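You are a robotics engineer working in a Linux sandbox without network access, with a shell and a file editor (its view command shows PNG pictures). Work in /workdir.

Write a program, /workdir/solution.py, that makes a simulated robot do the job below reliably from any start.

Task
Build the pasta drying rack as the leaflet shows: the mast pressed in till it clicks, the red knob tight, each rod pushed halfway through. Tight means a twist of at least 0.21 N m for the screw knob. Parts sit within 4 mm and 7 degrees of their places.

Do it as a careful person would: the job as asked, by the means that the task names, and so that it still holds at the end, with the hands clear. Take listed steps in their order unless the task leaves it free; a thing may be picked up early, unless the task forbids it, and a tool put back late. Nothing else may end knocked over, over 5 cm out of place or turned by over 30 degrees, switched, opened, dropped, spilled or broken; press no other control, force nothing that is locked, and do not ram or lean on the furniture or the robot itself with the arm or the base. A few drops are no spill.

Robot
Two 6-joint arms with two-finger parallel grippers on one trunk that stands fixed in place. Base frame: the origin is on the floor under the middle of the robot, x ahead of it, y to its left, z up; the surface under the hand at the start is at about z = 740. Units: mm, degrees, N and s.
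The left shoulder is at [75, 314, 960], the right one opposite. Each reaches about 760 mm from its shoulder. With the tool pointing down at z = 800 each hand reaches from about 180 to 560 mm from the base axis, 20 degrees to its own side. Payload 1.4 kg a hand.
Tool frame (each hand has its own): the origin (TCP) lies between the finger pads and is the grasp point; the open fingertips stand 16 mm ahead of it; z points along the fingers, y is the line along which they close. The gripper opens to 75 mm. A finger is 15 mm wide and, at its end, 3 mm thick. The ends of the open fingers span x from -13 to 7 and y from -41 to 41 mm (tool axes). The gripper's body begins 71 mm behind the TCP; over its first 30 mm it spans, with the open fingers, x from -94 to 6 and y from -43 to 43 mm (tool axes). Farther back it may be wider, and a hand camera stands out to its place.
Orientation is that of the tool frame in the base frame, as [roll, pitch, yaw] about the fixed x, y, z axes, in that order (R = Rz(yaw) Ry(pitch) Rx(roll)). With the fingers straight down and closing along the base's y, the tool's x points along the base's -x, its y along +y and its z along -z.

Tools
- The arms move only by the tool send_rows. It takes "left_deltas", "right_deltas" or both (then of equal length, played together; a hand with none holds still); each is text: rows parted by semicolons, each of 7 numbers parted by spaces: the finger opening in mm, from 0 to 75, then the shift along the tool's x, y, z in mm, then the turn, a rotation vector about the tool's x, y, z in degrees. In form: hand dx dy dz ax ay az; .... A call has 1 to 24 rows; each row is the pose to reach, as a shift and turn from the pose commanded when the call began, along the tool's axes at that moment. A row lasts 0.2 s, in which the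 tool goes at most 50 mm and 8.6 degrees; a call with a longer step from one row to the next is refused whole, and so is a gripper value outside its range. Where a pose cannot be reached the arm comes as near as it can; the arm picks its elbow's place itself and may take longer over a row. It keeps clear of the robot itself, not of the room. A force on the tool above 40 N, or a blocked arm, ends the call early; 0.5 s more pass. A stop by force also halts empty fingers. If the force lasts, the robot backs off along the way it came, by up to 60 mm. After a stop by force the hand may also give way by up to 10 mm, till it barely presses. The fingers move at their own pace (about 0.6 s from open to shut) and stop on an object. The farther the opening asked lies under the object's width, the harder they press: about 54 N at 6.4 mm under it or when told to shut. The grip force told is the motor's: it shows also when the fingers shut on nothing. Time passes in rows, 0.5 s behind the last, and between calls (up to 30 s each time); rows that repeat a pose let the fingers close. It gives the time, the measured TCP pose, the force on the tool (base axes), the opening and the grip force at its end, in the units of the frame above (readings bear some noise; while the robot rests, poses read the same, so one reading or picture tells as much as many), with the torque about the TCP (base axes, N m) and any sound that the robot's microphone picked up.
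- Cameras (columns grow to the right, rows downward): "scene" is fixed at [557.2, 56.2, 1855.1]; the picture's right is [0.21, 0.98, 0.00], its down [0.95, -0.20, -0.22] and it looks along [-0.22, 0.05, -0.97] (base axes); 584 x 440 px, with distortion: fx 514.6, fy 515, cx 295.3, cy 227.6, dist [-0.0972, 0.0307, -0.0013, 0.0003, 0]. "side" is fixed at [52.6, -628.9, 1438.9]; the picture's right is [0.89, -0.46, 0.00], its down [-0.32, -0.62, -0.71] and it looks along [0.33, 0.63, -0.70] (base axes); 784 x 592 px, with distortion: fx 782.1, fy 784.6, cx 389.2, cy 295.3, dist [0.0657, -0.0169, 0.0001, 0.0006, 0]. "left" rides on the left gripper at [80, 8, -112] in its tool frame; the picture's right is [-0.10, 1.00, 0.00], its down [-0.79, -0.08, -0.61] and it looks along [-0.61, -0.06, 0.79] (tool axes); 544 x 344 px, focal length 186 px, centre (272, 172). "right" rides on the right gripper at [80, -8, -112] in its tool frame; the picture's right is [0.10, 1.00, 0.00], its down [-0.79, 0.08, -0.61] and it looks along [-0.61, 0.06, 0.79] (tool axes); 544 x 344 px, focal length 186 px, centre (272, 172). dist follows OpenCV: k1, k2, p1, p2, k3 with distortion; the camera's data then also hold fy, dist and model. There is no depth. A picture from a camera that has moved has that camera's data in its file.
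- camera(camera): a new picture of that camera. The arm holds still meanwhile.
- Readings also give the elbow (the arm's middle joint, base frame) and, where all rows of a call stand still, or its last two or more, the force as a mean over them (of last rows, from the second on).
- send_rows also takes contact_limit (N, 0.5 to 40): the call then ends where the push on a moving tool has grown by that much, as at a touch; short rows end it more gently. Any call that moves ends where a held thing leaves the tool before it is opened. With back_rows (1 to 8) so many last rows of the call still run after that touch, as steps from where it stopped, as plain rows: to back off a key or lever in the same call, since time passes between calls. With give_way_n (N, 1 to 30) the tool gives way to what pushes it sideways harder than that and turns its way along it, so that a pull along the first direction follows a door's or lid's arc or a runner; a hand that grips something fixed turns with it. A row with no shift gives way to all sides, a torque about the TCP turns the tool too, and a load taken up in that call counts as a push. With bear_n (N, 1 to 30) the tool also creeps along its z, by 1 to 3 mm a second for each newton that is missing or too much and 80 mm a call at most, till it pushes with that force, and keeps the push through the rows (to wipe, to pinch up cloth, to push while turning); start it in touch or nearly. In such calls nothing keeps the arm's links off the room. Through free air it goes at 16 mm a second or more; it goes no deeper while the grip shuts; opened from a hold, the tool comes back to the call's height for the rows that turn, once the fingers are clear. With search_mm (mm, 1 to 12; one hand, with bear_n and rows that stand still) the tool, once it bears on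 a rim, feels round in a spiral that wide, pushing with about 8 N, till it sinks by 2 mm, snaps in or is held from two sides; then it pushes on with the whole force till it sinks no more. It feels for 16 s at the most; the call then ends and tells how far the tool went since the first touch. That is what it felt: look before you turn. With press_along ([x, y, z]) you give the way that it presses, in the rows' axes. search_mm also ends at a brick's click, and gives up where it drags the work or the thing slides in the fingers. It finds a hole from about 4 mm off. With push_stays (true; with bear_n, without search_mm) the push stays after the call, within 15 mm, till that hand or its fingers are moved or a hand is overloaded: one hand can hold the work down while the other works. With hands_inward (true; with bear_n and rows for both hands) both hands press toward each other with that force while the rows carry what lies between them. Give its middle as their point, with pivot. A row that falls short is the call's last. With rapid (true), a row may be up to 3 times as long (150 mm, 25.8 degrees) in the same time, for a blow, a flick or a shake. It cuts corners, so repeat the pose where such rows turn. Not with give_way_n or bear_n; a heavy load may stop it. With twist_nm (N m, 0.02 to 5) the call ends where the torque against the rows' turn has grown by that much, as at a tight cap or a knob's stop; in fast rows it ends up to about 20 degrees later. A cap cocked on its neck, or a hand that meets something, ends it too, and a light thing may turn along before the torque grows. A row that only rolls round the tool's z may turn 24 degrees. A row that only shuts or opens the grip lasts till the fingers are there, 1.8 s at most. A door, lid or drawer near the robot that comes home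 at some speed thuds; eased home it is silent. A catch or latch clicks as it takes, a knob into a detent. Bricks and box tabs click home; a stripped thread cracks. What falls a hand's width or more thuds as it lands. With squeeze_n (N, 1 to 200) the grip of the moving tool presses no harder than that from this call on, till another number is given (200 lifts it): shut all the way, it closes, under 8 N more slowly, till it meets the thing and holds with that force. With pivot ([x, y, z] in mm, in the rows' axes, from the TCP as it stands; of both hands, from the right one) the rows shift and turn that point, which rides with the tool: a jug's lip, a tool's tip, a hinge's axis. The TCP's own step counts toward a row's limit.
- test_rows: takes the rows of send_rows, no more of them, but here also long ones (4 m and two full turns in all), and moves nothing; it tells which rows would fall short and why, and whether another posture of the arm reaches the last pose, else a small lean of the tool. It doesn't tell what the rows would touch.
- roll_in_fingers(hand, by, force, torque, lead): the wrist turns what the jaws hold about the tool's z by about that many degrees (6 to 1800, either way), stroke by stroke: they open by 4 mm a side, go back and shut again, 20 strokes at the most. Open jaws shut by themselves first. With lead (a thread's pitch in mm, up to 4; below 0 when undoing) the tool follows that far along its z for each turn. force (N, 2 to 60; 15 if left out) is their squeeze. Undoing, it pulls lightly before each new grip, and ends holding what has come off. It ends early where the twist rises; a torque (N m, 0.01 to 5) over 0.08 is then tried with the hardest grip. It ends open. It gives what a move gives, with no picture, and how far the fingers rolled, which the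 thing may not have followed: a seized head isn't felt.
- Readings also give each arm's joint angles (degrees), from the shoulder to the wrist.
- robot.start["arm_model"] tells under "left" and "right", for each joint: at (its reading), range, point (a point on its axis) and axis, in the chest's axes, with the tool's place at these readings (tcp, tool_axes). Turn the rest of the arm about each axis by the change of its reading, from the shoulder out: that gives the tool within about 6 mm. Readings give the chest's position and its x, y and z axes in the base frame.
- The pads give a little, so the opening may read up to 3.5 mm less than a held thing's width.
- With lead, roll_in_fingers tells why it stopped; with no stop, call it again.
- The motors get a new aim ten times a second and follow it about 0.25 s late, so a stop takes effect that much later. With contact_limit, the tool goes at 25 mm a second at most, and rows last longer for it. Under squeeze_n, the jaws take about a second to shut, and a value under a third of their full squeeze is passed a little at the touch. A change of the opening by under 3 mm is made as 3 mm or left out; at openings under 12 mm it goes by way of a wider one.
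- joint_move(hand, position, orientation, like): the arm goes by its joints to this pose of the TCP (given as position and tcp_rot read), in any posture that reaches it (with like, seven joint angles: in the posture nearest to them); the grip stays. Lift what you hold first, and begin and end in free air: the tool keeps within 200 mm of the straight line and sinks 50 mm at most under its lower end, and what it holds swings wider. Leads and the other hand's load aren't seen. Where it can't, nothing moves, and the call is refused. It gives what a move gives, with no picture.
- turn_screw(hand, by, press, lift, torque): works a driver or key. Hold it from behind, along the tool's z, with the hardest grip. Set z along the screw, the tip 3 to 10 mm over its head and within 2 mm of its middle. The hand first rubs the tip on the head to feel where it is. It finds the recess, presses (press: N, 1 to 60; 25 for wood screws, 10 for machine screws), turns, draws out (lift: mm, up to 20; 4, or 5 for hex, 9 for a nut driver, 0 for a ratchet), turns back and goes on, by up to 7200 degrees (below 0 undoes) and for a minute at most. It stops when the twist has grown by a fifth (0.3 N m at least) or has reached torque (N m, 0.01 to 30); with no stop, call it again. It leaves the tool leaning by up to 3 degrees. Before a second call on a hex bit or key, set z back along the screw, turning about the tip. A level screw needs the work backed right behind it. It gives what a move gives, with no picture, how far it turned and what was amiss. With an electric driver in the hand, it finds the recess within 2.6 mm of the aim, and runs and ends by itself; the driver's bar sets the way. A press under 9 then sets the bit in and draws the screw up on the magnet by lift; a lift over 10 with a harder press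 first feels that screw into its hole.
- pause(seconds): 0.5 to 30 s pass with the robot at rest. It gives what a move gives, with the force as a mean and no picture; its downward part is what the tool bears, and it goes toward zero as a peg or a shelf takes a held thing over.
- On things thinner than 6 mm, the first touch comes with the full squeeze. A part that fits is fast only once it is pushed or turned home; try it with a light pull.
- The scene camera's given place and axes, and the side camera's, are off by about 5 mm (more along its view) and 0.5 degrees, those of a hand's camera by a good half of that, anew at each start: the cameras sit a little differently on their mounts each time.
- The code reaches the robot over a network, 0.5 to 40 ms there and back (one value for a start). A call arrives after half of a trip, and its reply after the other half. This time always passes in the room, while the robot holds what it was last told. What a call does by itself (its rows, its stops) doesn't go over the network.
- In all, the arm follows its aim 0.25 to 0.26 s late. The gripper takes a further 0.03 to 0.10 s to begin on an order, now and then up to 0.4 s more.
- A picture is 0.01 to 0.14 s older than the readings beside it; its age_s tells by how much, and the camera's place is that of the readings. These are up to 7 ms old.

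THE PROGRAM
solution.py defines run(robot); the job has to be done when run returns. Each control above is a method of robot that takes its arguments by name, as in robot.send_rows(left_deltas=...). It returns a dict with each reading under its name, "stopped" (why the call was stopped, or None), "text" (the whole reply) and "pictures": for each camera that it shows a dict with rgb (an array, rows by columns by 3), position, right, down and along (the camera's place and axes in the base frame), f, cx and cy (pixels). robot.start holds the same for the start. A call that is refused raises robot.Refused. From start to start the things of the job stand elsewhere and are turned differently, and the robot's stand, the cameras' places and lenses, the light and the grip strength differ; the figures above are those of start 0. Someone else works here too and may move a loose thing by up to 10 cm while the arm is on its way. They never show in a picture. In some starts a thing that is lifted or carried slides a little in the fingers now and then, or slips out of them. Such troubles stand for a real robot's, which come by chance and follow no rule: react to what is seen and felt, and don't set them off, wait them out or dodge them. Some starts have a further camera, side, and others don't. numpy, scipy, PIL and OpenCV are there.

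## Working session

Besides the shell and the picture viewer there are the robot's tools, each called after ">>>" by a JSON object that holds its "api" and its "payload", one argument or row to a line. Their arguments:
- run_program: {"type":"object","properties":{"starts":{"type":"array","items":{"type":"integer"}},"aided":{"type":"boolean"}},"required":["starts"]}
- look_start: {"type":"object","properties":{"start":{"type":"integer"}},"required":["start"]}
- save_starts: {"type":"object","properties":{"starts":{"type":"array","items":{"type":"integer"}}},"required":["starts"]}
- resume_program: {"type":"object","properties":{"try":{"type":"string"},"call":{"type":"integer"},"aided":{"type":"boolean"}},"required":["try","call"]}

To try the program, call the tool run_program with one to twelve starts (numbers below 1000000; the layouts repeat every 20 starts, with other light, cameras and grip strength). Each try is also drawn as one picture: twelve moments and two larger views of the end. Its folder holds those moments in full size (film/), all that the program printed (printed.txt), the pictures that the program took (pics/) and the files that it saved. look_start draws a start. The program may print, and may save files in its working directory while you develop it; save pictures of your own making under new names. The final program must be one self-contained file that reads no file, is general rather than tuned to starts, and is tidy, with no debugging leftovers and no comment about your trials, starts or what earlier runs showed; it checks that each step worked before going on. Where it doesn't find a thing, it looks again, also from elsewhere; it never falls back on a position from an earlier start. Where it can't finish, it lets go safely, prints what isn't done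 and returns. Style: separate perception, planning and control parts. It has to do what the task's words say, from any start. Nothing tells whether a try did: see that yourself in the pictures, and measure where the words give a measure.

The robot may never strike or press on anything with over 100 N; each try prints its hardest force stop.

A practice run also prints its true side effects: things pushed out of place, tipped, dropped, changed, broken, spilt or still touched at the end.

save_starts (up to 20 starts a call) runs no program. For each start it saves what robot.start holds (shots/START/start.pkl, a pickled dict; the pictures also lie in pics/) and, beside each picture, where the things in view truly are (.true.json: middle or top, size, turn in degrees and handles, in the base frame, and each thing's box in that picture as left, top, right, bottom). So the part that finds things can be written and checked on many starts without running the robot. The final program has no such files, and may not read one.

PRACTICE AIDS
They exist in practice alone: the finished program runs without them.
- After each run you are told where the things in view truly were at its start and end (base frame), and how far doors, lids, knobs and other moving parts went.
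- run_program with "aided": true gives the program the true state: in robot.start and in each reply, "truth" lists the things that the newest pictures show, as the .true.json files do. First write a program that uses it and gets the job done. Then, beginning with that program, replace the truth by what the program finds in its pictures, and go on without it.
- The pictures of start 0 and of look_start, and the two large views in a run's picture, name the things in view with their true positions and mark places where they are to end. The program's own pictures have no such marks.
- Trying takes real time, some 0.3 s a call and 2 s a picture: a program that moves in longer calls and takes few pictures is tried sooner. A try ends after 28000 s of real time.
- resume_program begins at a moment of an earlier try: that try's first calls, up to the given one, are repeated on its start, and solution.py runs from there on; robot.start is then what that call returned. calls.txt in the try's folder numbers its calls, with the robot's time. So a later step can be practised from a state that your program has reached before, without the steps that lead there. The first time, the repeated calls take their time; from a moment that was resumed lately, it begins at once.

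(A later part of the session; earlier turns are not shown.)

```bash
cd /workdir && cat src/h_control.py src/e_finder.py
```

```text
# =====================================================================================
# Control: the robot, its soft arms and its cameras
# =====================================================================================

class Setback(Exception):
    """A step didn't go as planned; it may be tried afresh."""


class Unplannable(Setback):
    """No clear way was found; nothing has moved."""


class Stopped(Setback):
    """The arm was blocked."""


class Slipped(Setback):
    """The held part has left the fingers."""


def read_pose(readings, side):
    pose = shift(*readings[side + "_position"])
    pose[:3, :3] = Rotation.from_euler("xyz", readings[side + "_tcp_rot"], degrees=True).as_matrix()
    return pose


def read_motors(readings, side):
    """The motors' angles, from their own readings and that of the tool's pose, since both are rounded."""
    read, sign = readings[side + "_joint angles"], -1 if side == "left" else 1
    motors = np.array([sign * read[0], read[1], read[3], read[4], sign * (read[5] - 90), sign * read[6]])
    poses, weights = SHOULDERS[side] @ links(motors), np.repeat((0.4, 0.9), 3)
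    effect = weights[:, None] * joint_effects(poses, poses[6, :3, 3])
    return motors + np.linalg.solve(effect.T @ effect + np.eye(6), effect.T @ (weights * difference(read_pose(readings, side), poses[6])))


class Friction:
    """Learns how far each motor trails its aim: by a bias, and by a drag against the way that it goes."""

    def __init__(self):
        self.surplus, self.covariance = np.zeros((6, 2)), np.tile(np.diag([0.25, 0.2]) ** 2, (6, 1, 1))

    def lag(self, motors, ways):
        usual = JOINT_FRICTION + LOAD_FRICTION * np.abs(weight_torques(motors))
        return self.surplus[:, 0] + ways * (usual + self.surplus[:, 1])

    def forget(self, travel):
        kept = np.exp(-travel / 70)
        self.surplus *= kept
        self.covariance = self.covariance * kept ** 2 + Friction().covariance * (1 - kept ** 2 + 0.02)

    def learn(self, motors, ways, lag):
        """Takes in the lag of the joints that have just gone their ways (1 or -1; 0 for the others)."""
        rows = np.column_stack([np.abs(ways), ways])
        spread = np.einsum("jab,jb->ja", self.covariance, rows)
        gain = spread / ((spread * rows).sum(1, keepdims=True) + 0.15 ** 2)
        self.surplus += gain * np.clip(lag - self.lag(motors, ways), -0.7, 0.7)[:, None]
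        self.covariance -= gain[:, :, None] * spread[:, None]


class Arm:
    """Moves one arm in true joint angles. Its aims lead the motors by their friction and by the push that is wanted."""

    STEP_SCATTER = np.array([0.1, 0.2, 0.2, 0.15, 0.12, 0.15])

    def __init__(self, rig, side):
        self.rig, self.side, self.hand, self.friction = rig, side, Hand(side), Friction()
        rig.estimator.add(self.hand.parent, (6, 4, 4, 0.5, 0.7, 0.3))
        rig.estimator.add(self.hand, Hand.ERROR_SIGMA)
        self.hand.set_motors(read_motors(rig.readings, side))
        self.aim = self.hand.motors
        mount = inverse(read_pose(rig.readings, side)) @ given_pose(rig.readings["pictures"][side])
        self.camera = rig.estimator.add(Frame(mount, self.hand), (1.8, 1.8, 2.2, 0.3, 0.3, 0.3))
        self.opening, self.width, self.held, self.lifted = MAX_OPENING, MAX_OPENING, None, False

    @property
    def lag(self):
        return self.aim - self.hand.motors

    def take_readings(self, readings):
        motors = read_motors(readings, self.side)
        moved = np.abs(motors - self.hand.motors)
        self.hand.trail = np.where(moved > 0.15, -np.sign(self.aim - motors), self.hand.trail)
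        lag, band = self.aim - motors - self.carrying(self.hand.angles), 1.3 * self.friction.lag(motors, np.array([[-1], [1]]))
        self.hand.strain = JOINT_STIFFNESS * (np.clip(lag, band[0] - 0.2, band[1] + 0.2) + motors - self.aim)
        if moved.max() > 0.12:
            self.rig.estimator.fade(self.hand, moved.max())
            self.friction.forget(moved[1:].max())
        self.hand.set_motors(motors)
        self.hand.opening = readings[self.side + "_grip_width"]

    def send(self, aims, **options):
        """Sends the motors through the aims, one a row, with rows put in where a step is too long."""
        aims = np.vstack([self.aim, np.clip(aims, JOINT_RANGES[:, 0] + 0.3, JOINT_RANGES[:, 1] - 0.5)])
        aims[1:, 2] = np.maximum(aims[1:, 2], STRAIGHT_ELBOW)
        counts = np.ceil(self._strides(aims) / 1.15 + 1e-6).astype(int)
        aims = np.vstack([np.linspace(a, b, count + 1)[1:] for a, b, count in zip(aims, aims[1:], counts)])
        for chunk in np.array_split(aims, -(-len(aims) // 24)):
            local = inverse(links(self.aim)[6]) @ links(chunk)[:, 6]
            rows = np.hstack([local[:, :3, 3], Rotation.from_matrix(local[:, :3, :3]).as_rotvec(degrees=True)])
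            text = ";".join(f"{self.opening:.1f} " + " ".join(f"{value:.4f}" for value in row) for row in rows)
            self.aim = chunk[-1]
            reply = self.rig.call("send_rows", **{self.side + "_deltas": text}, **options)
            if reply["stopped"] or any("out of reach" in key for key in reply):
                self.anchor()
                if not reply["stopped"]:
                    self.hand.barred.append(self.hand.angles)
                    raise Setback("out of reach")
                raise (Slipped if self.held and self.hand.opening < self.width - 6 else Stopped)(str(reply["stopped"]))
        return reply

    def _strides(self, postures):
        """The steps between postures, as shares of a brisk row."""
        poses = links(postures)[:, 6]
        local = inverse(poses[:-1]) @ poses[1:]
        return np.max([np.linalg.norm(local[:, :3, 3], axis=1) / 40, np.abs(np.diff(postures, axis=0)).max(1) / 9,
                       np.degrees(Rotation.from_matrix(local[:, :3, :3]).magnitude()) / 7], axis=0)

    def anchor(self):
        """Makes the aim known again after the robot has changed it, by a move to where the tool is."""
        readings, self.aim = self.rig.readings, self.hand.motors
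        with contextlib.suppress(self.rig.robot.Refused):
            self.rig.call("joint_move", hand=self.side, position=readings[self.side + "_position"],
                          orientation=readings[self.side + "_tcp_rot"], like=readings[self.side + "_joint angles"])

    def lead(self, angles, force=(0, 0, 0), point=(0, 0, 0), torque=(0, 0, 0)):
        """How far the aims must lead for the tool to exert a force (N) at a point (tool frame) and a torque (N m)."""
        jacobian = self.hand.jacobian(angles, place(self.hand.pose_at(angles), point))
        return (np.degrees(jacobian[:3]).T @ force / 1000 + jacobian[3:].T @ torque) / JOINT_STIFFNESS

    def pushing(self, force, point=(0, 0, 0), torque=(0, 0, 0)):
        return functools.partial(self.lead, force=np.asarray(force, float), point=point, torque=np.asarray(torque, float))

    def carrying(self, angles):
        """The lead that bears the load's weight."""
        if not self.held or not self.lifted:
            return np.zeros(6)
        return self.lead(angles, EZ * WEIGHTS[self.held.kind], place(self.held.offset, self.held.shape.middle))

    def aim_for(self, angles, ways, push=None):
        """The aim that takes the joints, going their ways, to true angles. push(angles) gives the lead for a push."""
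        motors = self.hand.motors + self.hand.motors_for(angles) - self.hand.motors_for(self.hand.angles)
        return motors + self.friction.lag(motors, ways) + self.carrying(angles) + (push(angles) if push else 0)

    def follow(self, waypoints, pace=1.0, push=None, rest=1, free=True, **options):
        """Goes through true joint angles, easing in and out. If it goes free of all touch, it learns the friction."""
        hand, waypoints = self.hand, np.vstack([self.hand.angles, waypoints])
        if np.isnan(waypoints).any():
            raise Setback("out of reach")
        fine = np.vstack([waypoints[:1]] + [np.linspace(a, b, 9)[1:] for a, b in itertools.pairwise(waypoints)])
        along = np.r_[0, np.cumsum(self._strides(fine) + 1e-9)]
        count = int(np.ceil(along[-1] / pace + min(2.0, 4 * along[-1] / pace)))
        speeds = np.minimum(np.minimum(np.arange(count) + 0.7, np.arange(count)[::-1] + 0.5), 2.2)
        angles = np.column_stack([np.interp(np.cumsum(speeds) / speeds.sum() * along[-1], along, joint) for joint in fine.T])
        aims, start, ways = [], hand.motors, np.zeros(6)
        for before, after in itertools.pairwise([hand.angles, *angles]):
            ways = np.clip(ways + (after - before) / 0.08, -1, 1)
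            aims.append(self.aim_for(after, ways, push))
        self.ways = ways  # dev
        wanted = aims[-1] - self.friction.lag(hand.motors_for(angles[-1]), ways) - self.carrying(angles[-1])  # dev
        reply = self.send(aims + aims[-1:] * rest, **options)
        if free and not push and slackness(hand.angles) < 1.5:
            ways = np.trunc(ways)
            slid = (ways * (hand.motors - start) > 0.1) | (np.abs(hand.motors - start) > 3)
            stuck = ways * (self.lag - self.carrying(hand.angles) - self.friction.lag(hand.motors, ways)) > 0
            self.friction.learn(hand.motors, ways * (slid | stuck), self.lag - self.carrying(hand.angles))
        trace(self, start, wanted, free and not push)  # dev
        return reply

    def line(self, pose, pace=0.5, **options):
        """Takes the tool straight to a pose."""
        start = self.hand.pose
        miss = difference(pose, start)
        count = int(max(np.linalg.norm(miss[:3]) / 12, np.linalg.norm(miss[3:]) / 4)) + 1
        return self.follow(self.hand.angles_for(np.array([blend(start, pose, (k + 1) / count) for k in range(count)])), pace, **options)

    def trim(self, pose, point, tolerances, axes=None, tries=4):
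        """Brings a point of the tool to where it is when the tool has the pose, by the finer joints where they can.

        The tolerances are along and about the axes. Tells whether they were met.
        """
        weights = np.kron(np.eye(2), np.eye(3) if axes is None else axes[:3, :3].T) / np.asarray(tolerances, float)[:, None]
        for attempt in range(tries + 1):
            miss = weights @ difference(pose @ shift(*point), self.hand.pose @ shift(*point))
            note('    trim', attempt, miss * tolerances, level=2)  # dev
            if np.abs(miss).max() < 1 or attempt == tries:
                break
            effect = weights @ self.hand.jacobian(self.hand.angles, place(self.hand.pose, point))
            options = []
            for used in np.array(list(itertools.product((0, 1), repeat=6))[1:]):
                change = np.linalg.solve(effect.T @ effect * np.outer(used, used) + 0.1 * np.eye(6), used * (effect.T @ miss))
                scatter = (effect ** 2).sum(0) @ (used * self.STEP_SCATTER ** 2)
                options.append((((effect @ change - miss) ** 2).sum() + 0.1 * change @ change + 0.6 * scatter, change))
            self.follow([self.hand.angles + min(options, key=lambda option: option[0])[1]], rest=0)
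        return np.abs(miss).max() < 1

    def slacken(self):
        """Sets the aims so that the arm pushes on nothing."""
        self.send([self.aim_for(self.hand.angles, np.zeros(6))])

    def set_opening(self, opening, **options):
        self.opening = opening
        self.send([self.aim] * 2, **options)


class Rig:
    """The robot with all that is known of its arms and cameras."""

    def __init__(self, robot):
        self.robot, self.readings, self.estimator = robot, dict(robot.start), Estimator()
        self.arms = {side: Arm(self, side) for side in SHOULDERS}
        self.cameras, self.casts, self.heard = {}, {}, ""
        for name in ("scene", *self.arms):
            data = robot.start["pictures"][name]
            self.casts[name] = colour_cast(data["rgb"])
            self.cameras[name] = (self.arms[name].camera if name in self.arms
                                  else self.estimator.add(Frame(given_pose(data)), (4, 4, 8, 0.45, 0.45, 0.45)))
        self.blanks = {side: self.picture(side, robot.start["pictures"][side]).blank() for side in self.arms}

    def other(self, arm):
        return self.arms["left" if arm.side == "right" else "right"]

    def call(self, name, **arguments):
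        reply = getattr(self.robot, name)(**arguments)
        self.readings.update(reply)
        self.heard += str(reply.get("heard", ""))
        for arm in self.arms.values():
            arm.take_readings(self.readings)
        return reply

    def picture(self, name, data=None):
        data = data or self.robot.camera(camera=name)["pictures"][name]
        return self.screened(Picture(self.cameras[name], data, self.casts[name]))

    def screened(self, picture):
        """The picture, with the robot as it now stands in the way of its view."""
        picture.screens = [STAND] + [body for arm in self.arms.values() for body in arm_bodies(arm.hand)]
        return picture


# =====================================================================================
# Perception: finding parts that lie on the table
# =====================================================================================

CELL = 3.0
WHOLE_TABLE = (90.0, -850.0), (1080.0, 850.0)
LYING_SIGMA = np.array([6, 6, 0.15, 0.1, 0.1, 8])


@functools.cache
def probes(lie):
    """Points round a lying part's footprint (less the mast's steel stud), just inside and just outside it: (sector, point, xy)."""
    half = int(lie.size[:2].max() / 2) + 12
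    footprint = np.zeros((2 * half + 1, 2 * half + 1), np.uint8)
    for solid in SHAPES[lie.kind].solids[:-1 if lie.kind == "mast" else None]:
        corners = np.round(place(lie.pose, solid.corners)[:, :2] + half).astype(np.int32)
        cv2.fillConvexPoly(footprint, cv2.convexHull(corners), 1)
    rings = []
    for image, gap in ((footprint, 3.5), (1 - footprint, 5.0)):
        ring = np.argwhere(np.abs(cv2.distanceTransform(image, cv2.DIST_L2, 5) - gap - 0.5) <= 0.5)[:, ::-1] - half
        length, width = lie.size[:2] / 2
        at_end = np.abs(ring[:, 0]) - length > np.abs(ring[:, 1]) - width - 1
        quarter = 2 + (ring[:, 0] > 0) + 2 * (ring[:, 1] > 0)
        sector = np.where(at_end, ring[:, 0] > 0, quarter)
        if lie.kind == "mast":
            sector = np.where((ring[:, 0] < ring[:, 0].min() + 9) | (ring[:, 0] > ring[:, 0].max() - 9), ring[:, 0] > 0, quarter)
        members = [ring[sector == k] for k in range(6)]
        members = [m[np.argsort(np.arctan2(*(m - m.mean(0) * 0.5).T))] for m in members]
        rings.append(np.array([m[((np.arange(6) + 0.5) * len(m) / 6).astype(int)] for m in members]))
    return rings


class TopView:
    """A picture laid flat at several heights over a part of the table, less what known things hide."""

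    def __init__(self, picture, known, window=WHOLE_TABLE):
        self.picture, self.known, self.origin = picture, list(known), np.array(window[0])
        self.grid = np.stack(np.meshgrid(*(np.arange(low, high, CELL) for low, high in zip(*window)), indexing="ij"), -1)
        coarse = np.stack(np.meshgrid(*(np.arange(1.0, size, 3) for size in picture.size)), -1)
        eye, spots = picture.pose[:3, 3], picture.on_plane(coarse, TABLE_Z)
        spots = eye + unit(spots - eye) * np.minimum(np.linalg.norm(spots - eye, axis=1), 2500)[:, None]
        small = [body for body in known if body.kind != "leaflet"]
        masks = hidden(eye, spots, picture.screens + [b for b in known if b.kind == "leaflet"], 3), hidden(eye, spots, small, 1)
        self.screened, self.taken = (cv2.resize(mask.reshape(coarse.shape[:2]).astype(np.float32), tuple(picture.size))
                                     for mask in masks)
        self._pixels = {}

    def flat(self, image, height):
        if height not in self._pixels:
            pixels, inside = self.picture.project(np.dstack([self.grid, np.full(self.grid.shape[:2], height)]))
            self._pixels[height] = np.where(inside[..., None], pixels, -9).astype(np.float32)
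        return cv2.remap(image, self._pixels[height], None, cv2.INTER_LINEAR)

    def mat(self):
        return self.flat(self.picture.likeness(MAT) * (1 - self.screened), TABLE_Z)

    def table_span(self):
        """The least and the greatest x and y of the largest stretch of table top; None if there is none."""
        mat = cv2.morphologyEx((self.mat() > 0.6).astype(np.uint8), cv2.MORPH_OPEN, np.ones((7, 7)))
        labels = cv2.connectedComponents(cv2.dilate(mat | (self.flat(self.screened, TABLE_Z) > 0.5), np.ones((9, 9))))[1]
        if not mat.any():
            return None
        cells = np.argwhere(mat & (labels == np.bincount(labels[mat > 0]).argmax()))
        return self.origin + CELL * np.percentile(cells, (0.05, 99.95), axis=0)

    def leaflet(self, table):
        """The leaflet, by its white sheet with the table top before it and beside it; None if it doesn't show."""
        mat, paper = (self.picture.likeness(material) * (1 - self.screened) for material in (MAT, MARBLE))
        pad, across = 100, np.linspace(-200, 200, 21)
        floor, sheet = np.pad(self.flat(mat - paper, TABLE_Z), pad), np.pad(self.flat(paper - mat, TABLE_Z + 10), pad)
        cells = np.argwhere((np.roll(floor, 3, 0) > 0.4) & (np.roll(sheet, -4, 0) > 0.3))
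        ahead = self.origin[0] + CELL * (cells[:, 0] - pad)
        cells = cells[(table[0, 0] + 200 < ahead) & (ahead < table[1, 0] - 90)]
        best = 0.9, None
        for yaw in np.arange(-30, 31, 1.5) if len(cells) else ():
            def mean(image, forward, aside):
                spots = np.stack(np.broadcast_arrays(forward, aside), -1) @ rot_z(yaw)[:2, :2].T
                return image[tuple((cells[:, None] + np.round(spots / CELL).astype(int)).transpose(2, 0, 1))].mean(1)
            score = mean(floor, -7, across) + mean(sheet, 13, across) + 0.3 * mean(floor, 8, np.array([-240, -224, 224, 240]))
            if score.max() > best[0]:
                best = score.max(), shift(*self.origin + CELL * (cells[score.argmax()] - pad), TABLE_Z) @ rot_z(yaw)
        return None if best[1] is None else Body("leaflet", best[1] @ rot_y(30))

    def candidates(self, lie, count):
        """The places and turns at which the lie fits the colours best: (score, x, y, yaw)."""
        like = self.picture.likeness(SHAPES[lie.kind].material) * (1 - self.screened) * (1 - self.taken)
        low, middle, high = (self.flat(like, height) for height in lie.heights)
        unseen = 1 - self.flat(1 - self.screened, lie.heights[1])
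        inside = cv2.GaussianBlur(middle, (0, 0), 0.4) + 0.3 * unseen
        outside = np.minimum(low, high) + 0.15 * unseen
        likely = cv2.dilate(middle, np.ones((7, 7) if lie.size[1] > 20 and lie.size[2] > 10 else (3, 3))) > 0.5
        likely &= cv2.blur(self.mat(), (int(lie.size[1] / CELL) + 25,) * 2) > 0.08
        cells = np.argwhere(likely)
        if not len(cells):
            return []
        pad = int(lie.size[:2].max() / CELL)
        inside, outside = np.pad(inside, pad), np.pad(outside, pad)
        strides = np.array([inside.shape[1], 1])
        index, inside, outside = (cells + pad) @ strides, inside.ravel(), outside.ravel()
        best, best_yaw = np.zeros(len(cells)), np.zeros(len(cells))
        for yaw in np.arange(0, max(lie.period, 1), min(15, 540 / lie.size[0])):
            within, without = (np.round(ring @ rot_z(yaw)[:2, :2].T / CELL).astype(int) @ strides for ring in probes(lie))
            hopeful = np.flatnonzero(inside[index[:, None] + within[:, 3]].mean(1) > 0.45)
            at = index[hopeful, None, None]
            sectors = inside[at + within].mean(2) - outside[at + without].mean(2)
            score = 0.65 * sectors.mean(1) + 0.35 * sectors.min(1)
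            better = score > best[hopeful]
            best[hopeful[better]], best_yaw[hopeful[better]] = score[better], yaw
        found, places = [], self.origin + cells * CELL
        while len(found) < count and best.max() > 0.52:
            k = best.argmax()
            found.append((best[k], *places[k], best_yaw[k]))
            off = np.abs((places - places[k]) @ rot_z(best_yaw[k])[:2, :2])
            best[(off < lie.size[:2] / 2 + 8).all(1)] = 0
        return found

    def check(self, lie, pose):
        """Fits one candidate to the edges. Gives it, and how well its edges were found."""
        estimator, body = Estimator(), Body(lie.kind, pose)
        estimator.restart(body, pose, LYING_SIGMA, axes=shift(*body.middle))
        picture = self.picture.frozen()
        reach = int(np.clip(5 * picture.focal[0] / np.linalg.norm(body.middle - picture.pose[:3, 3]), 3, 8))
        edges = estimator.fit([picture], [body], self.known, (reach, 2))[0]
        share, count = edges.support()
        whole = Edges(picture.bare(), [body]).outline.sum()
        holes = edges.misses(0.7)[1][edges.inner] > 0.06
        share *= min(1, count / max(0.6 * whole, 8))
        return body.at(body.pose), share, holes.mean() if len(holes) > 3 else 0.8, self._filling(body)

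    def _filling(self, body):
        """How well the body's colour fills its outline and how far the table top shows round it."""
        picture, eye = self.picture, self.picture.pose[:3, 3]
        corners = picture.project(place(body.pose, body.shape.corners))[0]
        low, high = np.maximum(corners.min(0) - 6, 0), np.minimum(corners.max(0) + 6, picture.size)
        if (high - low).min() < 3:
            return 0.0
        stride = max(1.0, np.sqrt(np.prod(high - low) / 4000))
        pixels = np.stack(np.meshgrid(*(np.arange(a, b, stride) for a, b in zip(low, high))), -1)
        covered = hidden(eye, eye + 3000 * unit(picture.rays(pixels)), [body], 0).reshape(pixels.shape[:2]).astype(np.uint8)
        near, far = (cv2.dilate(covered, np.ones((n, n))) for n in (3, 7))
        plain = 1 - np.maximum(lookup(self.screened, pixels), lookup(self.taken, pixels))
        alike, mat = (lookup(picture.likeness(material), pixels) for material in (body.shape.material, MAT))
        holed = np.maximum(alike, 0.8 * (1 - mat) * ramp(lookup(picture.light, pixels), 4.2, 3.8))
        shares = [(like * area * plain).sum() / ((area * plain).sum() + 1)
                  for like, area in ((holed, covered), (np.maximum(mat, 0.5 * (1 - alike)), far - near))]
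        return shares[0] * shares[1]


def overlap(a, b):
    """Whether two bodies take up the same room."""
    for one, other in ((a, b), (b, a)):
        points = np.vstack([solid.middle + (solid.corners - solid.middle) * share for solid in one.shape.solids
                            for share in np.linspace(0, 0.9, 10)])
        points = place(inverse(other.pose) @ one.pose, points)
        if min(solid.clearance(points).min() for solid in other.shape.solids) < -3:
            return True
    return False


def find_parts(picture, kinds, known, window=WHOLE_TABLE, any_lie=False):
    """Finds as many as it can of the kinds, which may repeat. Gives (body, lie) for each."""
    kinds, found = list(kinds), []
    while kinds:
        view, offers = TopView(picture, known + [body for body, _ in found], window), []
        for lie in LIES:
            if lie.kind in kinds and (lie.usual or any_lie):
                for score, *spot in view.candidates(lie, kinds.count(lie.kind) + 1):
                    body, share, holes, filling = view.check(lie, lie.at(*spot))
                    note('   offer', lie.kind, lie.usual, body.middle, np.array([score, share, holes, filling]), level=2)  # dev
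                    if share > 0.8 and holes > 0.72 and filling > 0.55:
                        offers.append((score + share + filling + 0.3 * holes + 0.05 * lie.usual, body, lie))
        before = len(found)
        for _, body, lie in sorted(offers, key=lambda offer: -offer[0]):
            if body.kind in kinds and not any(overlap(body, other) for other in known + [b for b, _ in found]):
                kinds.remove(body.kind)
                found.append((body, lie))
        if len(found) == before:
            break
    return found
```

```bash
cd /workdir && cat src/g_grasps.py
```

```text
# =====================================================================================
# Planning: grips, and where a gripped part can be taken
# =====================================================================================

HOVER, RISE = 45.0, 28.0
TILTS = np.array([-44, -35, -25, -15, -5, 5, 15, 22, 29, 35, 40, 45, 50, 55])
HOPELESS = -50


def tool_axes(azimuth, tilt):
    """The tool pointing down, then leaning by tilt so that it points toward the azimuth."""
    return rot_z(azimuth) @ rot_y(180 - tilt)


def bearing(side, point):
    """The direction from a shoulder to a point."""
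    return heading(point[:2] - SHOULDERS[side][:2, 3])


def stations(body):
    """Where a lying part may be gripped: (way along it from its middle, drawback)."""
    upright = abs(body.pose[2, 2]) > 0.7
    if body.kind == "mast":
        return [(z - MAST_LENGTH / 2, abs(z - 140) / 25) for z in (45, 75, 105, 130, 150)]
    if body.kind == "rod":
        return [(s * sign, drawback) for s, drawback in ((0, 0), (45, 1), (56, 0), (105, 2), (116, 4)) for sign in (1, -1)][1:]
    if body.kind in BLOCK_LENGTH:
        end = BLOCK_LENGTH[body.kind] / 2
        return [(s * sign, s / 30) for s in sorted({0, 16, 26, 34, end - 8}) for sign in ((1, -1) if s else (1,))]
    return [(0, 0)] if upright or body.kind == "spacer" else [(1, 0)]


class Grips(collections.namedtuple("Grips", "poses widths worths")):
    """Tool poses in a part's frame, with the part's width between the fingers and what each grip is worth."""

    def only(self, chosen):
        return Grips(*(column[chosen] for column in self))

    def rated(self, merits):
        return Grips(self.poses, self.widths, self.worths + merits).only(self.worths + merits > HOPELESS)


def grips_from_above(body):
    """Ways to grip a lying part."""
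    pose, size = body.pose, body.shape.size
    corners, upright = place(pose, body.shape.corners), abs(pose[2, 2]) > 0.7
    along = pose[:3, 0 if upright or body.kind in BLOCK_LENGTH else 2]
    step = 180 if not upright or body.kind in BLOCK_LENGTH else 90 if body.kind == "spacer" else 15
    top = corners[:, 2].max() - TABLE_Z
    depth = {"rod": max(top - 15, 1.5), "collar": 1.3, "knob": 7.0}.get(body.kind, 3.5)
    rows = []
    for azimuth, (way, drawback), tilt in itertools.product(heading(along) + np.arange(0, 360, step), stations(body), TILTS):
        axes = tool_axes(azimuth, tilt)
        corner = np.clip(tilt / 4 - 1.5, -9, 6)
        sunk = -min(place(axes, [(6 - corner, 0, 0), (-9 - corner, 0, 0)])[:, 2])
        for height in (depth, top - 10) if not -30 < tilt < 50 and top - 10 > depth + 4 else (depth,):
            tip = np.r_[(body.middle + way * along)[:2], TABLE_Z + height + sunk]
            width = size[np.abs(axes[:3, 1] @ pose[:3, :3]).argmax()]
            rows.append((shift(*tip) @ axes @ shift(-corner, 0, -16), width, -drawback - 4 * (height > depth)))
    tools, widths, worths = map(np.array, zip(*rows))
    return Grips(inverse(pose) @ tools, widths, worths)


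def open_width(width):
    return min(MAX_OPENING, width + (22 if width > 20 else 13))


class Destination:
    """Where a part is to go: for each variant, the poses that it passes, from hovering to seated.

    It has to be carried through the least of them; it may meet what is in touch.
    """

    def __init__(self, poses, touch=(), least=None, worths=None, base=None):
        self.base, self.touch = base or Frame(shift()), list(touch)
        self.local = inverse(self.base.pose) @ np.asarray(poses)
        self.least = self.local.shape[1] if least is None else least
        self.worths = np.zeros(len(self.local)) if worths is None else np.asarray(worths)

    @property
    def poses(self):
        return self.base.pose @ self.local

    def ease(self, hand, angles):
        """What each row of the arm's postures is worth."""
        return -0.7 * slackness(angles[:, -1])


Plan = collections.namedtuple("Plan", "score side grip width variant reached")


def best_of(plans):
    return max(filter(None, plans), default=None, key=lambda plan: plan.score)


def merit(leeway, clearance):
    """What the room left to the joints (degrees) and round the arm (mm) is worth."""
    worth = -20 * np.exp(-leeway / 6) - 16 * np.exp(-np.clip(clearance, 0, None) / 5)
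    return np.where((leeway > 1.5) & (clearance > 0), worth, 2 * HOPELESS)


def merits_along(room, tools, opening):
    """For each row of tool poses, how well the empty hand can go through them."""
    angles = room.hand.angles_for(tools)
    leeway, clearance = room.hand.leeway(angles).min(1), np.full(len(tools), -1.0)
    if (leeway > 1.5).any():
        clearance[leeway > 1.5] = room.clearance(angles[leeway > 1.5], opening, floor=False).reshape(-1, tools.shape[1]).min(1)
    return merit(leeway, clearance) - 0.7 * slackness(angles[:, 0])


def way_up(tools):
    """The three poses by which a hand leaves the table: straight up at first, then also away from the robot's stand."""
    hovers = shift(0, 0, HOVER) @ tools
    hovers[..., 0, 3] += np.clip(230 - hovers[..., 0, 3], 0, HOVER)
    return np.stack([tools, shift(0, 0, RISE) @ tools, hovers], -3)


def pick_merits(room, tools, widths):
    """For each tool pose, how well the arm can come down to it and lift a part."""
    merits, widths = np.zeros(len(tools)), np.broadcast_to(widths, len(tools))
    for width in np.unique(widths):
        merits[widths == width] = merits_along(room, way_up(tools[widths == width]), open_width(width))
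    return merits


def graspability(rooms, body, gone=(), also=()):
    """What the best grip on a lying part is worth, with some bodies gone and others added."""
    grips = grips_from_above(body)
    return max((pick_merits(room.without(gone, also), body.pose @ grips.poses, grips.widths) + grips.worths).max() for room in rooms)


def hindrance(rooms, body, neighbours):
    """The neighbour that has to go before the lying part can be gripped well; None if it doesn't depend on them."""
    near = [one for one in neighbours if 0 < np.linalg.norm(one.middle - body.middle) < 220]
    if not near or graspability(rooms, body, near) < max(graspability(rooms, body) + 8, HOPELESS):
        return None
    return max(near, key=lambda one: graspability(rooms, body, [one]) - np.linalg.norm(one.middle - body.middle) / 50)


def best_delivery(room, body, grips, destination, batches=12):
    """The best pair of a grip and a variant of the destination. None if none will do."""
    hand, least = room.hand, destination.least
    angles = hand.angles_for(destination.poses[None] @ grips.poses[:, None, None]).reshape(-1, destination.poses.shape[1], 6)
    grip_of, variant_of = np.divmod(np.arange(len(angles)), len(destination.poses))
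    leeway = np.minimum.accumulate(hand.leeway(angles), axis=1)
    worths = grips.worths[grip_of] + destination.worths[variant_of] + destination.ease(hand, angles)
    hopes = merit(leeway[:, least - 1], FAR) + worths
    order = np.argsort(-hopes)
    best = Plan(1.8 * HOPELESS, *[None] * 5)
    for batch in np.split(order[:100 * batches], range(100, min(len(order), 100 * batches), 100)):
        batch = batch[hopes[batch] > best.score + 0.5]
        if not len(batch):
            break
        clearance = room.clearance(angles[batch, least - 1], grips.widths[grip_of[batch]].max() + 4, floor=False)
        bounds = merit(leeway[batch, least - 1], clearance) + worths[batch]
        for k, bound in sorted(zip(batch, bounds), key=lambda pair: -pair[1])[:25]:
            if bound > best.score + 0.5:
                grip, width = grips.poses[grip_of[k]], grips.widths[grip_of[k]]
                clearance = room.clearance(angles[k], width + 4, load_balls(body, inverse(grip)), destination.touch, False)
                merits = merit(leeway[k], np.minimum.accumulate(clearance))[least - 1:]
                merits = merits - 3.0 * np.arange(len(merits))[::-1] + worths[k]
                if merits.max() > best.score:
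                    best = Plan(merits.max(), hand.side, grip, width, variant_of[k], least + merits.argmax())
    return best if best.side else None


def best_plan(rooms, body, destination):
    """The best way, with either arm, to take a lying part to the destination in one go."""
    grips = grips_from_above(body)
    return best_of(best_delivery(room.without([body]), body, grips.rated(pick_merits(room, body.pose @ grips.poses, grips.widths)),
                                 destination) for room in rooms)


def free_spots(table, bodies):
    """Places on the table that have some room round them."""
    low, high = np.maximum(table[0] + 50, (230, -500)), np.minimum(table[1] - 50, (640, 560))
    spots = np.stack(np.meshgrid(*(np.arange(a, b, 40) for a, b in zip(low, high)), TABLE_Z + 8), -1).reshape(-1, 3)
    gaps = [solid.clearance(place(inverse(body.pose), spots)) for body in bodies if body.kind not in ("table", "walls")
            for solid in body.shape.solids]
    return spots[np.min(gaps, 0) > 45]


def inland(table, body, poses):
    """How far within the table's edges the body would lie at the poses."""
    corners = body.shape.corners @ np.swapaxes(poses[..., :2, :3], -1, -2) + poses[..., None, :2, 3]
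    return np.minimum(corners - table[0], table[1] - corners).min((-2, -1))


def onward_offers(room, body, lie, spots, destination, table):
    """(worth, x, y, yaw) for places from which this arm can take the part to the destination, with flat and with steep grips."""
    sample, offers = body.at(lie.at(0, 0, 0)), []
    grips = grips_from_above(sample)
    lens_heights = (sample.pose @ grips.poses @ (*tool_balls("left", 0)[-1, :3], 1))[:, 2] - TABLE_Z
    grips = grips.rated(merit(90, lens_heights - 19))
    leans = np.digitize(-(sample.pose @ grips.poses)[:, 2, 0], np.sin(np.radians([-30, -10, 25])))
    for plan in filter(None, (best_delivery(room, sample, grips.only(leans == lean), destination, 4) for lean in np.unique(leans))):
        azimuth, offs = heading(-(sample.pose @ plan.grip)[:3, 0]), (0, -30, 30, -65, 65)
        options = [(*spot[:2], bearing(plan.side, spot) + off - azimuth) for spot in spots for off in offs]
        poses = np.array([lie.at(*option) for option in options])
        merits = pick_merits(room, poses @ plan.grip, plan.width) + 2 * HOPELESS * (inland(table, body, poses) < 20)
        best = merits.reshape(len(spots), -1).argmax(1) + len(offs) * np.arange(len(spots))
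        offers += sorted((merits[k] + plan.score, *options[k]) for k in best if merits[k] > HOPELESS)[-30:]
    return offers


def table_lie(kind):
    return next(lie for lie in LIES if lie.kind == kind and lie.lift == 0)


def staging(rooms, body, destination, table, keep_clear=()):
    """Places on the table for a part to wait: best those from which it can go to the destination, then those near them."""
    lie, rooms = table_lie(body.kind), [room.without([body], keep_clear) for room in rooms]
    spots = free_spots(table, rooms[0].bodies)
    offers = [offer for room in rooms if destination and len(spots) for offer in onward_offers(room, body, lie, spots, destination, table)]
    if not (offers if destination else len(spots)):
        return None
    offers = sorted(offers, reverse=True)[:120]
    ideal = offers[0][1:3] if offers else (500, 300)
    distances = np.linalg.norm(spots[:, :2] - ideal, axis=1)
    offers += [(-45 * bool(offers) - distances[k] / 25, *spots[k, :2], bearing("left", spots[k]) + off)
               for k in np.argsort(distances)[::3] for off in np.arange(0, lie.period or 1, 60)]
    alike = [(yaw, rot_z(roll)) for yaw in np.arange(0, 360, lie.period or 90) for roll in range(0, 360, 90 if body.kind == "mast" else 360)]
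    poses = np.array([lie.at(x, y, yaw + extra) @ roll for _, x, y, yaw in offers for extra, roll in alike])
    worths, safe = np.repeat([offer[0] for offer in offers], len(alike)), inland(table, body, poses) > 19
    return Destination(np.stack([shift(0, 0, HOVER) @ poses, poses], 1)[safe], worths=worths[safe]) if safe.any() else None


Drag = collections.namedtuple("Drag", "score side tool way bumps")


def hooking_tools(body, azimuth):
    """Poses at which the shut fingertips reach toward the azimuth over a lying part and just behind it, with their drawbacks."""
    corners, ahead, rows = place(body.pose, body.shape.corners), rot_z(azimuth)[:2, 0], []
    rim, height = ConvexHull(corners[:, :2]).equations, max(corners[:, 2].max() - 9, TABLE_Z + 7)
    edge = np.min(-(rim[:, :2] @ body.middle[:2] + rim[:, 2]) / np.maximum(rim[:, :2] @ ahead, 1e-6))
    for tilt, roll in itertools.product((-30, -15, 0, 15, 25, 35, 45, 55, 62), range(-135, 181, 45)):
        overhang = max(tilt + 40 * (abs(roll) > 90), 0)
        tip = np.r_[body.middle[:2] + ahead * (edge + 12 + overhang / 8 + 6 * (abs(roll) > 90)), height]
        if overhang < 63:
            rows.append((shift(*tip) @ tool_axes(azimuth, tilt) @ rot_z(roll) @ shift(0, 0, -16), overhang / 8))
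    return map(np.array, zip(*rows))


def best_drag(rooms, body, table, loose):
    """The best way to draw a part that can't be gripped to where it can. The loose parts that it would bump into have to go first."""
    drags, things = [], [one for one in rooms[0].bodies if one is not body and one.kind not in ("table", "walls")]
    for askew, length in itertools.product(np.arange(0, 360, 22.5), (70, 120)):
        azimuth = heading(body.pose[:2, 0] + body.pose[:2, 2]) + askew
        way = -length * rot_z(azimuth)[:3, 0]
        end, (tools, drawbacks) = body.at(shift(*way) @ body.pose), hooking_tools(body, azimuth)
        bumps = in_the_way(swept(body, end.pose), things, 6)
        if inland(table, body, end.pose) < min(inland(table, body, body.pose), 20) or not set(bumps) <= set(loose):
            continue
        steps, others = [shift(0, 0, RISE), shift(), shift(*way / 2), shift(*way), shift(*way + RISE * EZ)], [body, *bumps]
        merits = [merits_along(room.without(others), np.stack([step @ tools for step in steps], 1), 0) - drawbacks for room in rooms]
        arm, tool = np.unravel_index(np.argmax(merits), np.shape(merits))
        if merits[arm][tool] > HOPELESS and all(graspability(rooms, one) > HOPELESS for one in bumps):
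            score = merits[arm][tool] + max(graspability(rooms, end, others), -45) - length / 50 - 8 * len(bumps)
            score -= abs(wrapped(askew, 90)) / 2.5 * (body.shape.size.max() > 50)
            drags.append(Drag(score, rooms[arm].hand.side, tools[tool], way, bumps))
    return best_of(drags)


def viewpoints(room, mount, target, way, count=36):
    """Postures from which the hand's camera looks at the target from all sorts of sides, the likelier ones first."""
    hand = room.hand
    axes = np.array([tool_axes(azimuth, tilt) @ rot_z(roll) for azimuth in range(0, 360, 15) for tilt in range(-30, 106, 15)
                     for roll in (-90, -45, 0, 45, 90)])
    spots = np.array([(15, 0, 60), (25, 0, 100), (20, 0, 160), (40, 0, 230), (35, 75, 30), (35, -75, 30), (20, 100, 80),
                      (20, -100, 80), (20, 150, 140), (20, -150, 140)])
    angles = hand.angles_for(shift(*target) @ axes[:, None] @ np.array([shift(*-spot) for spot in spots])).reshape(-1, 6)
    angles = np.vstack([hand.angles, angles[hand.leeway(angles) > 6]])
    cameras = hand.pose_at(angles) @ mount
    local, rays = (inverse(cameras) @ (*target, 1))[:, :3], target - cameras[:, :3, 3]
    costs = 2 * np.log(np.linalg.norm(rays, axis=1)) - 0.5 * unit(rays) @ way + 0.3 * np.abs(local[:, :2] / local[:, 2:]).max(1)
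    costs += np.minimum(travel(angles, hand.angles), 300) / 1000 + np.exp(-hand.leeway(angles) / 6)
    order = np.argsort(costs)
    order = order[(np.abs(local[order, :2]) < local[order, 2:] * (1.0, 0.62)).all(1)][:2400]
    order = order[room.clearance(angles[order], hand.opening) > TRANSIT_MARGIN + 3] if len(order) else order
    sides = np.round(unit(rays[order]) * 4.5)
    firsts = np.sort(np.unique(sides, axis=0, return_index=True)[1])
    return angles[np.union1d(order[firsts][:count], order[order == 0])]


# =====================================================================================
# Planning: the rack
# =====================================================================================

STACK = ["short block", "spacer", "medium block", "spacer", "long block", "collar", "knob"]
SEATS = SHOULDER + np.cumsum([0] + [SHAPES[kind].size[2] for kind in STACK[:-1]])
BUILT_RACK = (Shape(WOOD).add_solid(box(both(70), both(70), (0, FOOT_HEIGHT))).add_solid(drum(20, (0, 340)))
              .add_solid(drum(70, (180, 305))))
FIRST_STROKE, KNOB_GRIP, SNAP_FORCE = 60.0, 19.0, 22.0


class Socket(Destination):
    """A destination on or in a base part, which the part first meets this deep before it is home."""

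    def __init__(self, base, depth, poses, touch, least=None):
        super().__init__(poses, touch, least, base=base)
        self.depth = depth

    def ease(self, hand, angles):
        return -4 * slackness(angles[:, 1])


class PressFit(Socket):
    """An upright socket that takes a firm push, under which the wrist must not bend too far."""

    def ease(self, hand, angles):
        points, axes = joint_lines(hand.parent.pose @ links(np.nan_to_num(angles[:, -1])))
        bends = np.abs((cross(self.base.middle - points, EZ * SNAP_FORCE / 1000) * axes).sum(-1) / JOINT_STIFFNESS)
        return super().ease(hand, angles) - np.maximum(bends.max(-1) - 10, 0)


def flipped(kind):
    """The part upside down in the same room."""
    return shift(0, 0, SHAPES[kind].size[2]) @ rot_x(180)


def into_foot(foot):
    heights = FOOT_HEIGHT + np.array([35, 5, -TENON])
    return PressFit(foot, TENON, [[foot.pose @ shift(0, 0, z) @ rot_z(yaw) for z in heights] for yaw in range(0, 360, 90)], [foot])


def onto_mast(mast, level, yaws, touch):
    """Down the mast to a seat. The last stretch may be left to the part's weight if the hand has no room for it."""
    kind, seat = STACK[level], SEATS[level]
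    depth = (MAST_LENGTH if seat >= SHAFT_TOP else SHAFT_TOP) - seat
    if kind == "knob":
        steps = [shift(0, 0, MAST_LENGTH + 22), shift(0, 0, seat), shift(0, 0, seat) @ rot_z(-FIRST_STROKE)]
        return Socket(mast, depth, [[mast.pose @ step @ rot_z(yaw) for step in steps] for yaw in yaws], touch)
    last = np.arange(min(45, (SHAFT_TOP - seat - 26) // 15 * 15), 0, -15)
    heights = np.r_[MAST_LENGTH + 22, MAST_LENGTH, max(seat, SHAFT_TOP - 26), seat + last, seat]
    poses = [[mast.pose @ shift(0, 0, z) @ rot_z(yaw) @ flip for z in heights] for yaw in yaws for flip in (shift(), flipped(kind))]
    return Socket(mast, depth, poses, touch, 4)


def rod_hole(block, end):
    """The frame of a rod hole's middle, with z through it."""
    return block.pose @ shift(end * (BLOCK_LENGTH[block.kind] / 2 - ROD_HOLE_INSET), 0, BLOCK_HEIGHT / 2) @ rot_x(90)


def through_block(block, end, touch):
    """A rod goes halfway through the hole, from either side, either end first and rolled any way."""
    ways = np.array([-ROD_LENGTH - 18 - 25, -ROD_LENGTH - 10, -0.75 * ROD_LENGTH, -ROD_LENGTH / 2])
    poses = [[rod_hole(block, end) @ rot_x(side) @ rot_z(roll) @ shift(0, 0, way) @ flip for way in ways]
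             for side in (0, 180) for roll in range(0, 360, 15) for flip in (shift(), flipped("rod"))]
    return Socket(block, ROD_LENGTH / 2 + 18, poses, touch)


class Joint:
    """A part's straight way home, which rides on the base part. Places on it are told by the way that is left."""

    def __init__(self, part, socket, plan):
        poses = socket.local[plan.variant]
        self.part, self.base, self.depth, self.start = part, socket.base, socket.depth, poses[0]
        span = (poses[-1] - poses[0])[:3, 3]
        self.length, self.local_way = np.linalg.norm(span), unit(span)
        self.stop = (poses[-1] - poses[plan.reached - 1])[:3, 3] @ self.local_way
        self.nose = EZ * part.shape.size[2] * (self.start[:3, 2] @ span > 0)

    @property
    def way(self):
        return self.base.pose[:3, :3] @ self.local_way

    def pose(self, left):
        return self.base.pose @ shift(*self.local_way * (self.length - left)) @ self.start

    def tool(self, left):
        return self.pose(left) @ inverse(self.part.offset)

    @property
    def tip(self):
        """The nose in the tool frame."""
        return place(self.part.offset, self.nose)

    @property
    def left(self):
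        return (place(self.pose(0), self.nose) - place(self.part.pose, self.nose)) @ self.way

    @property
    def miss(self):
        """How the part's nose lies off the way, along and about the part's axes."""
        return difference(inverse(self.pose(self.left) @ shift(*self.nose)) @ self.part.pose @ shift(*self.nose), shift())


def swept(body, end):
    """The body at places all along its way to the end."""
    return [body.at(blend(body.pose, end, share)) for share in np.linspace(0, 1, 12)]


def in_the_way(sweep, bodies, margin=14.0):
    """Those of the bodies that the sweep of a lying part comes nearer to than the margin and than it was at first."""
    corners = place(sweep[0].pose, sweep[0].shape.corners)[:, :2]
    rim = corners[ConvexHull(corners).vertices]
    rim = np.vstack([np.linspace(a, b, int(np.linalg.norm(b - a) / 12) + 2) for a, b in zip(rim, np.roll(rim, 1, 0))])
    rim = place(inverse(sweep[0].pose), [(*spot, TABLE_Z + height) for spot in rim for height in (4, 16)])
    points = np.array([place(step.pose, rim) for step in sweep])
    gaps = [np.min([solid.clearance(place(inverse(body.pose), points)).min(1) for solid in body.shape.solids], 0) for body in bodies]
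    return [body for body, gap in zip(bodies, gaps) if gap.min() < min(margin, gap[0] - 1.5)]


def work_places(foot, table, loose, fixed):
    """Poses for the foot at which the left arm reaches blocks that lie both ways, and the right arm the rods: best first."""
    options = []
    for x, y, side in itertools.product(range(330, 500, 20), range(-20, 121, 20), (0, 1)):
        yaw = wrapped(bearing("left", np.array([x, y])) + 45 - heading(foot.pose[:3, 0]), 90)
        yaw -= side * 90 * np.sign(yaw)
        pose = shift(x, y, TABLE_Z) @ rot_z(heading(foot.pose[:3, 0]) + yaw)
        if abs(yaw) < 56 and place(pose, foot.shape.corners)[:, 0].min() > table[0, 0] + 12:
            reach = np.linalg.norm(pose[:2, 3] - SHOULDERS["left"][:2, 3])
            cost = ((reach - 405) / 30) ** 2 + ((y - 25) / 45) ** 2 + np.linalg.norm(pose[:3, 3] - foot.pose[:3, 3]) / 150
            options.append((cost + abs(yaw) / 60, pose))
    options.sort(key=lambda option: option[0])
    rated = []
    for cost, pose in options[:50]:
        sweep = swept(foot, pose)
        if not in_the_way(sweep, fixed, 8):
            rated.append((cost + sum(1.5 + 4 * (part.kind == "rod") for part in in_the_way(sweep, loose)), pose))
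    return [pose for _, pose in sorted(rated, key=lambda option: option[0])]


def best_slide(rooms, rack, goal):
    """The best grip on the standing mast by which to slide the rack till the foot is at the goal: a plan in the foot's frame."""
    foot, plans = rack[0], []
    options = list(itertools.product(range(0, 360, 90), (70, 78, 86, 95, -60, -70, -80, -90), (90, 110, 130, 150)))
    grips = np.array([shift(0, 0, z) @ tool_axes(azimuth, tilt) @ shift(0, 0, -3) for azimuth, tilt, z in options])
    near = np.stack([foot.pose @ grips, foot.pose @ grips @ shift(0, 0, -HOVER)], 1)
    far = np.stack([blend(foot.pose, goal, share) @ grips for share in (0.33, 0.67, 1)] + [goal @ grips @ shift(0, 0, -HOVER)], 1)
    for room in rooms:
        merits = merits_along(room, near, open_width(28)) + merits_along(room.without(rack), far, open_width(28))
        merits -= np.array(options)[:, 2] / 20
        plans.append(merits.max() > HOPELESS and Plan(merits.max(), room.hand.side, grips[merits.argmax()], 28, 0, 0))
    return best_of(plans)


class Stroke(collections.namedtuple("Stroke", "score side azimuths tilt")):
    """How a leaning hand goes round the knob's axis: the azimuths in the order that tightens it."""

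    def tools(self, knob, azimuths=None):
        axis = shift(*place(knob.pose, (0, 0, KNOB_GRIP)))
        return np.array([axis @ tool_axes(azimuth, self.tilt) @ shift(0, 0, -8)
                         for azimuth in (self.azimuths if azimuths is None else azimuths)])


def best_stroke(rooms, knob):
    """The stroke that screws the knob down in the least time."""
    strokes = []
    for room, tilt in itertools.product(rooms, range(24, 61, 4)):
        whole = Stroke(0, room.hand.side, bearing(room.hand.side, knob.middle) + np.arange(64, -65, -4), tilt)
        tools = whole.tools(knob)
        merits = merits_along(room, np.stack([shift(0, 0, -7) @ tools, shift(0, 0, 2) @ tools], 1), open_width(32))
        steps = np.abs(np.diff(np.nan_to_num(room.hand.angles_for(tools)), axis=0)).max(1)
        times = np.r_[0, np.cumsum(np.maximum(steps / 9, 0.57))] * 0.4
        for first, last in itertools.combinations(range(len(tools)), 2):
            if last - first >= 10 and merits[first:last + 1].min() > -12:
                score = 4 * (last - first) / (times[last] - times[first] + 4) + merits[first:last + 1].mean() / 10 - tilt / 40
                strokes.append(whole._replace(score=score, azimuths=whole.azimuths[first:last + 1]))
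    return best_of(strokes)
```

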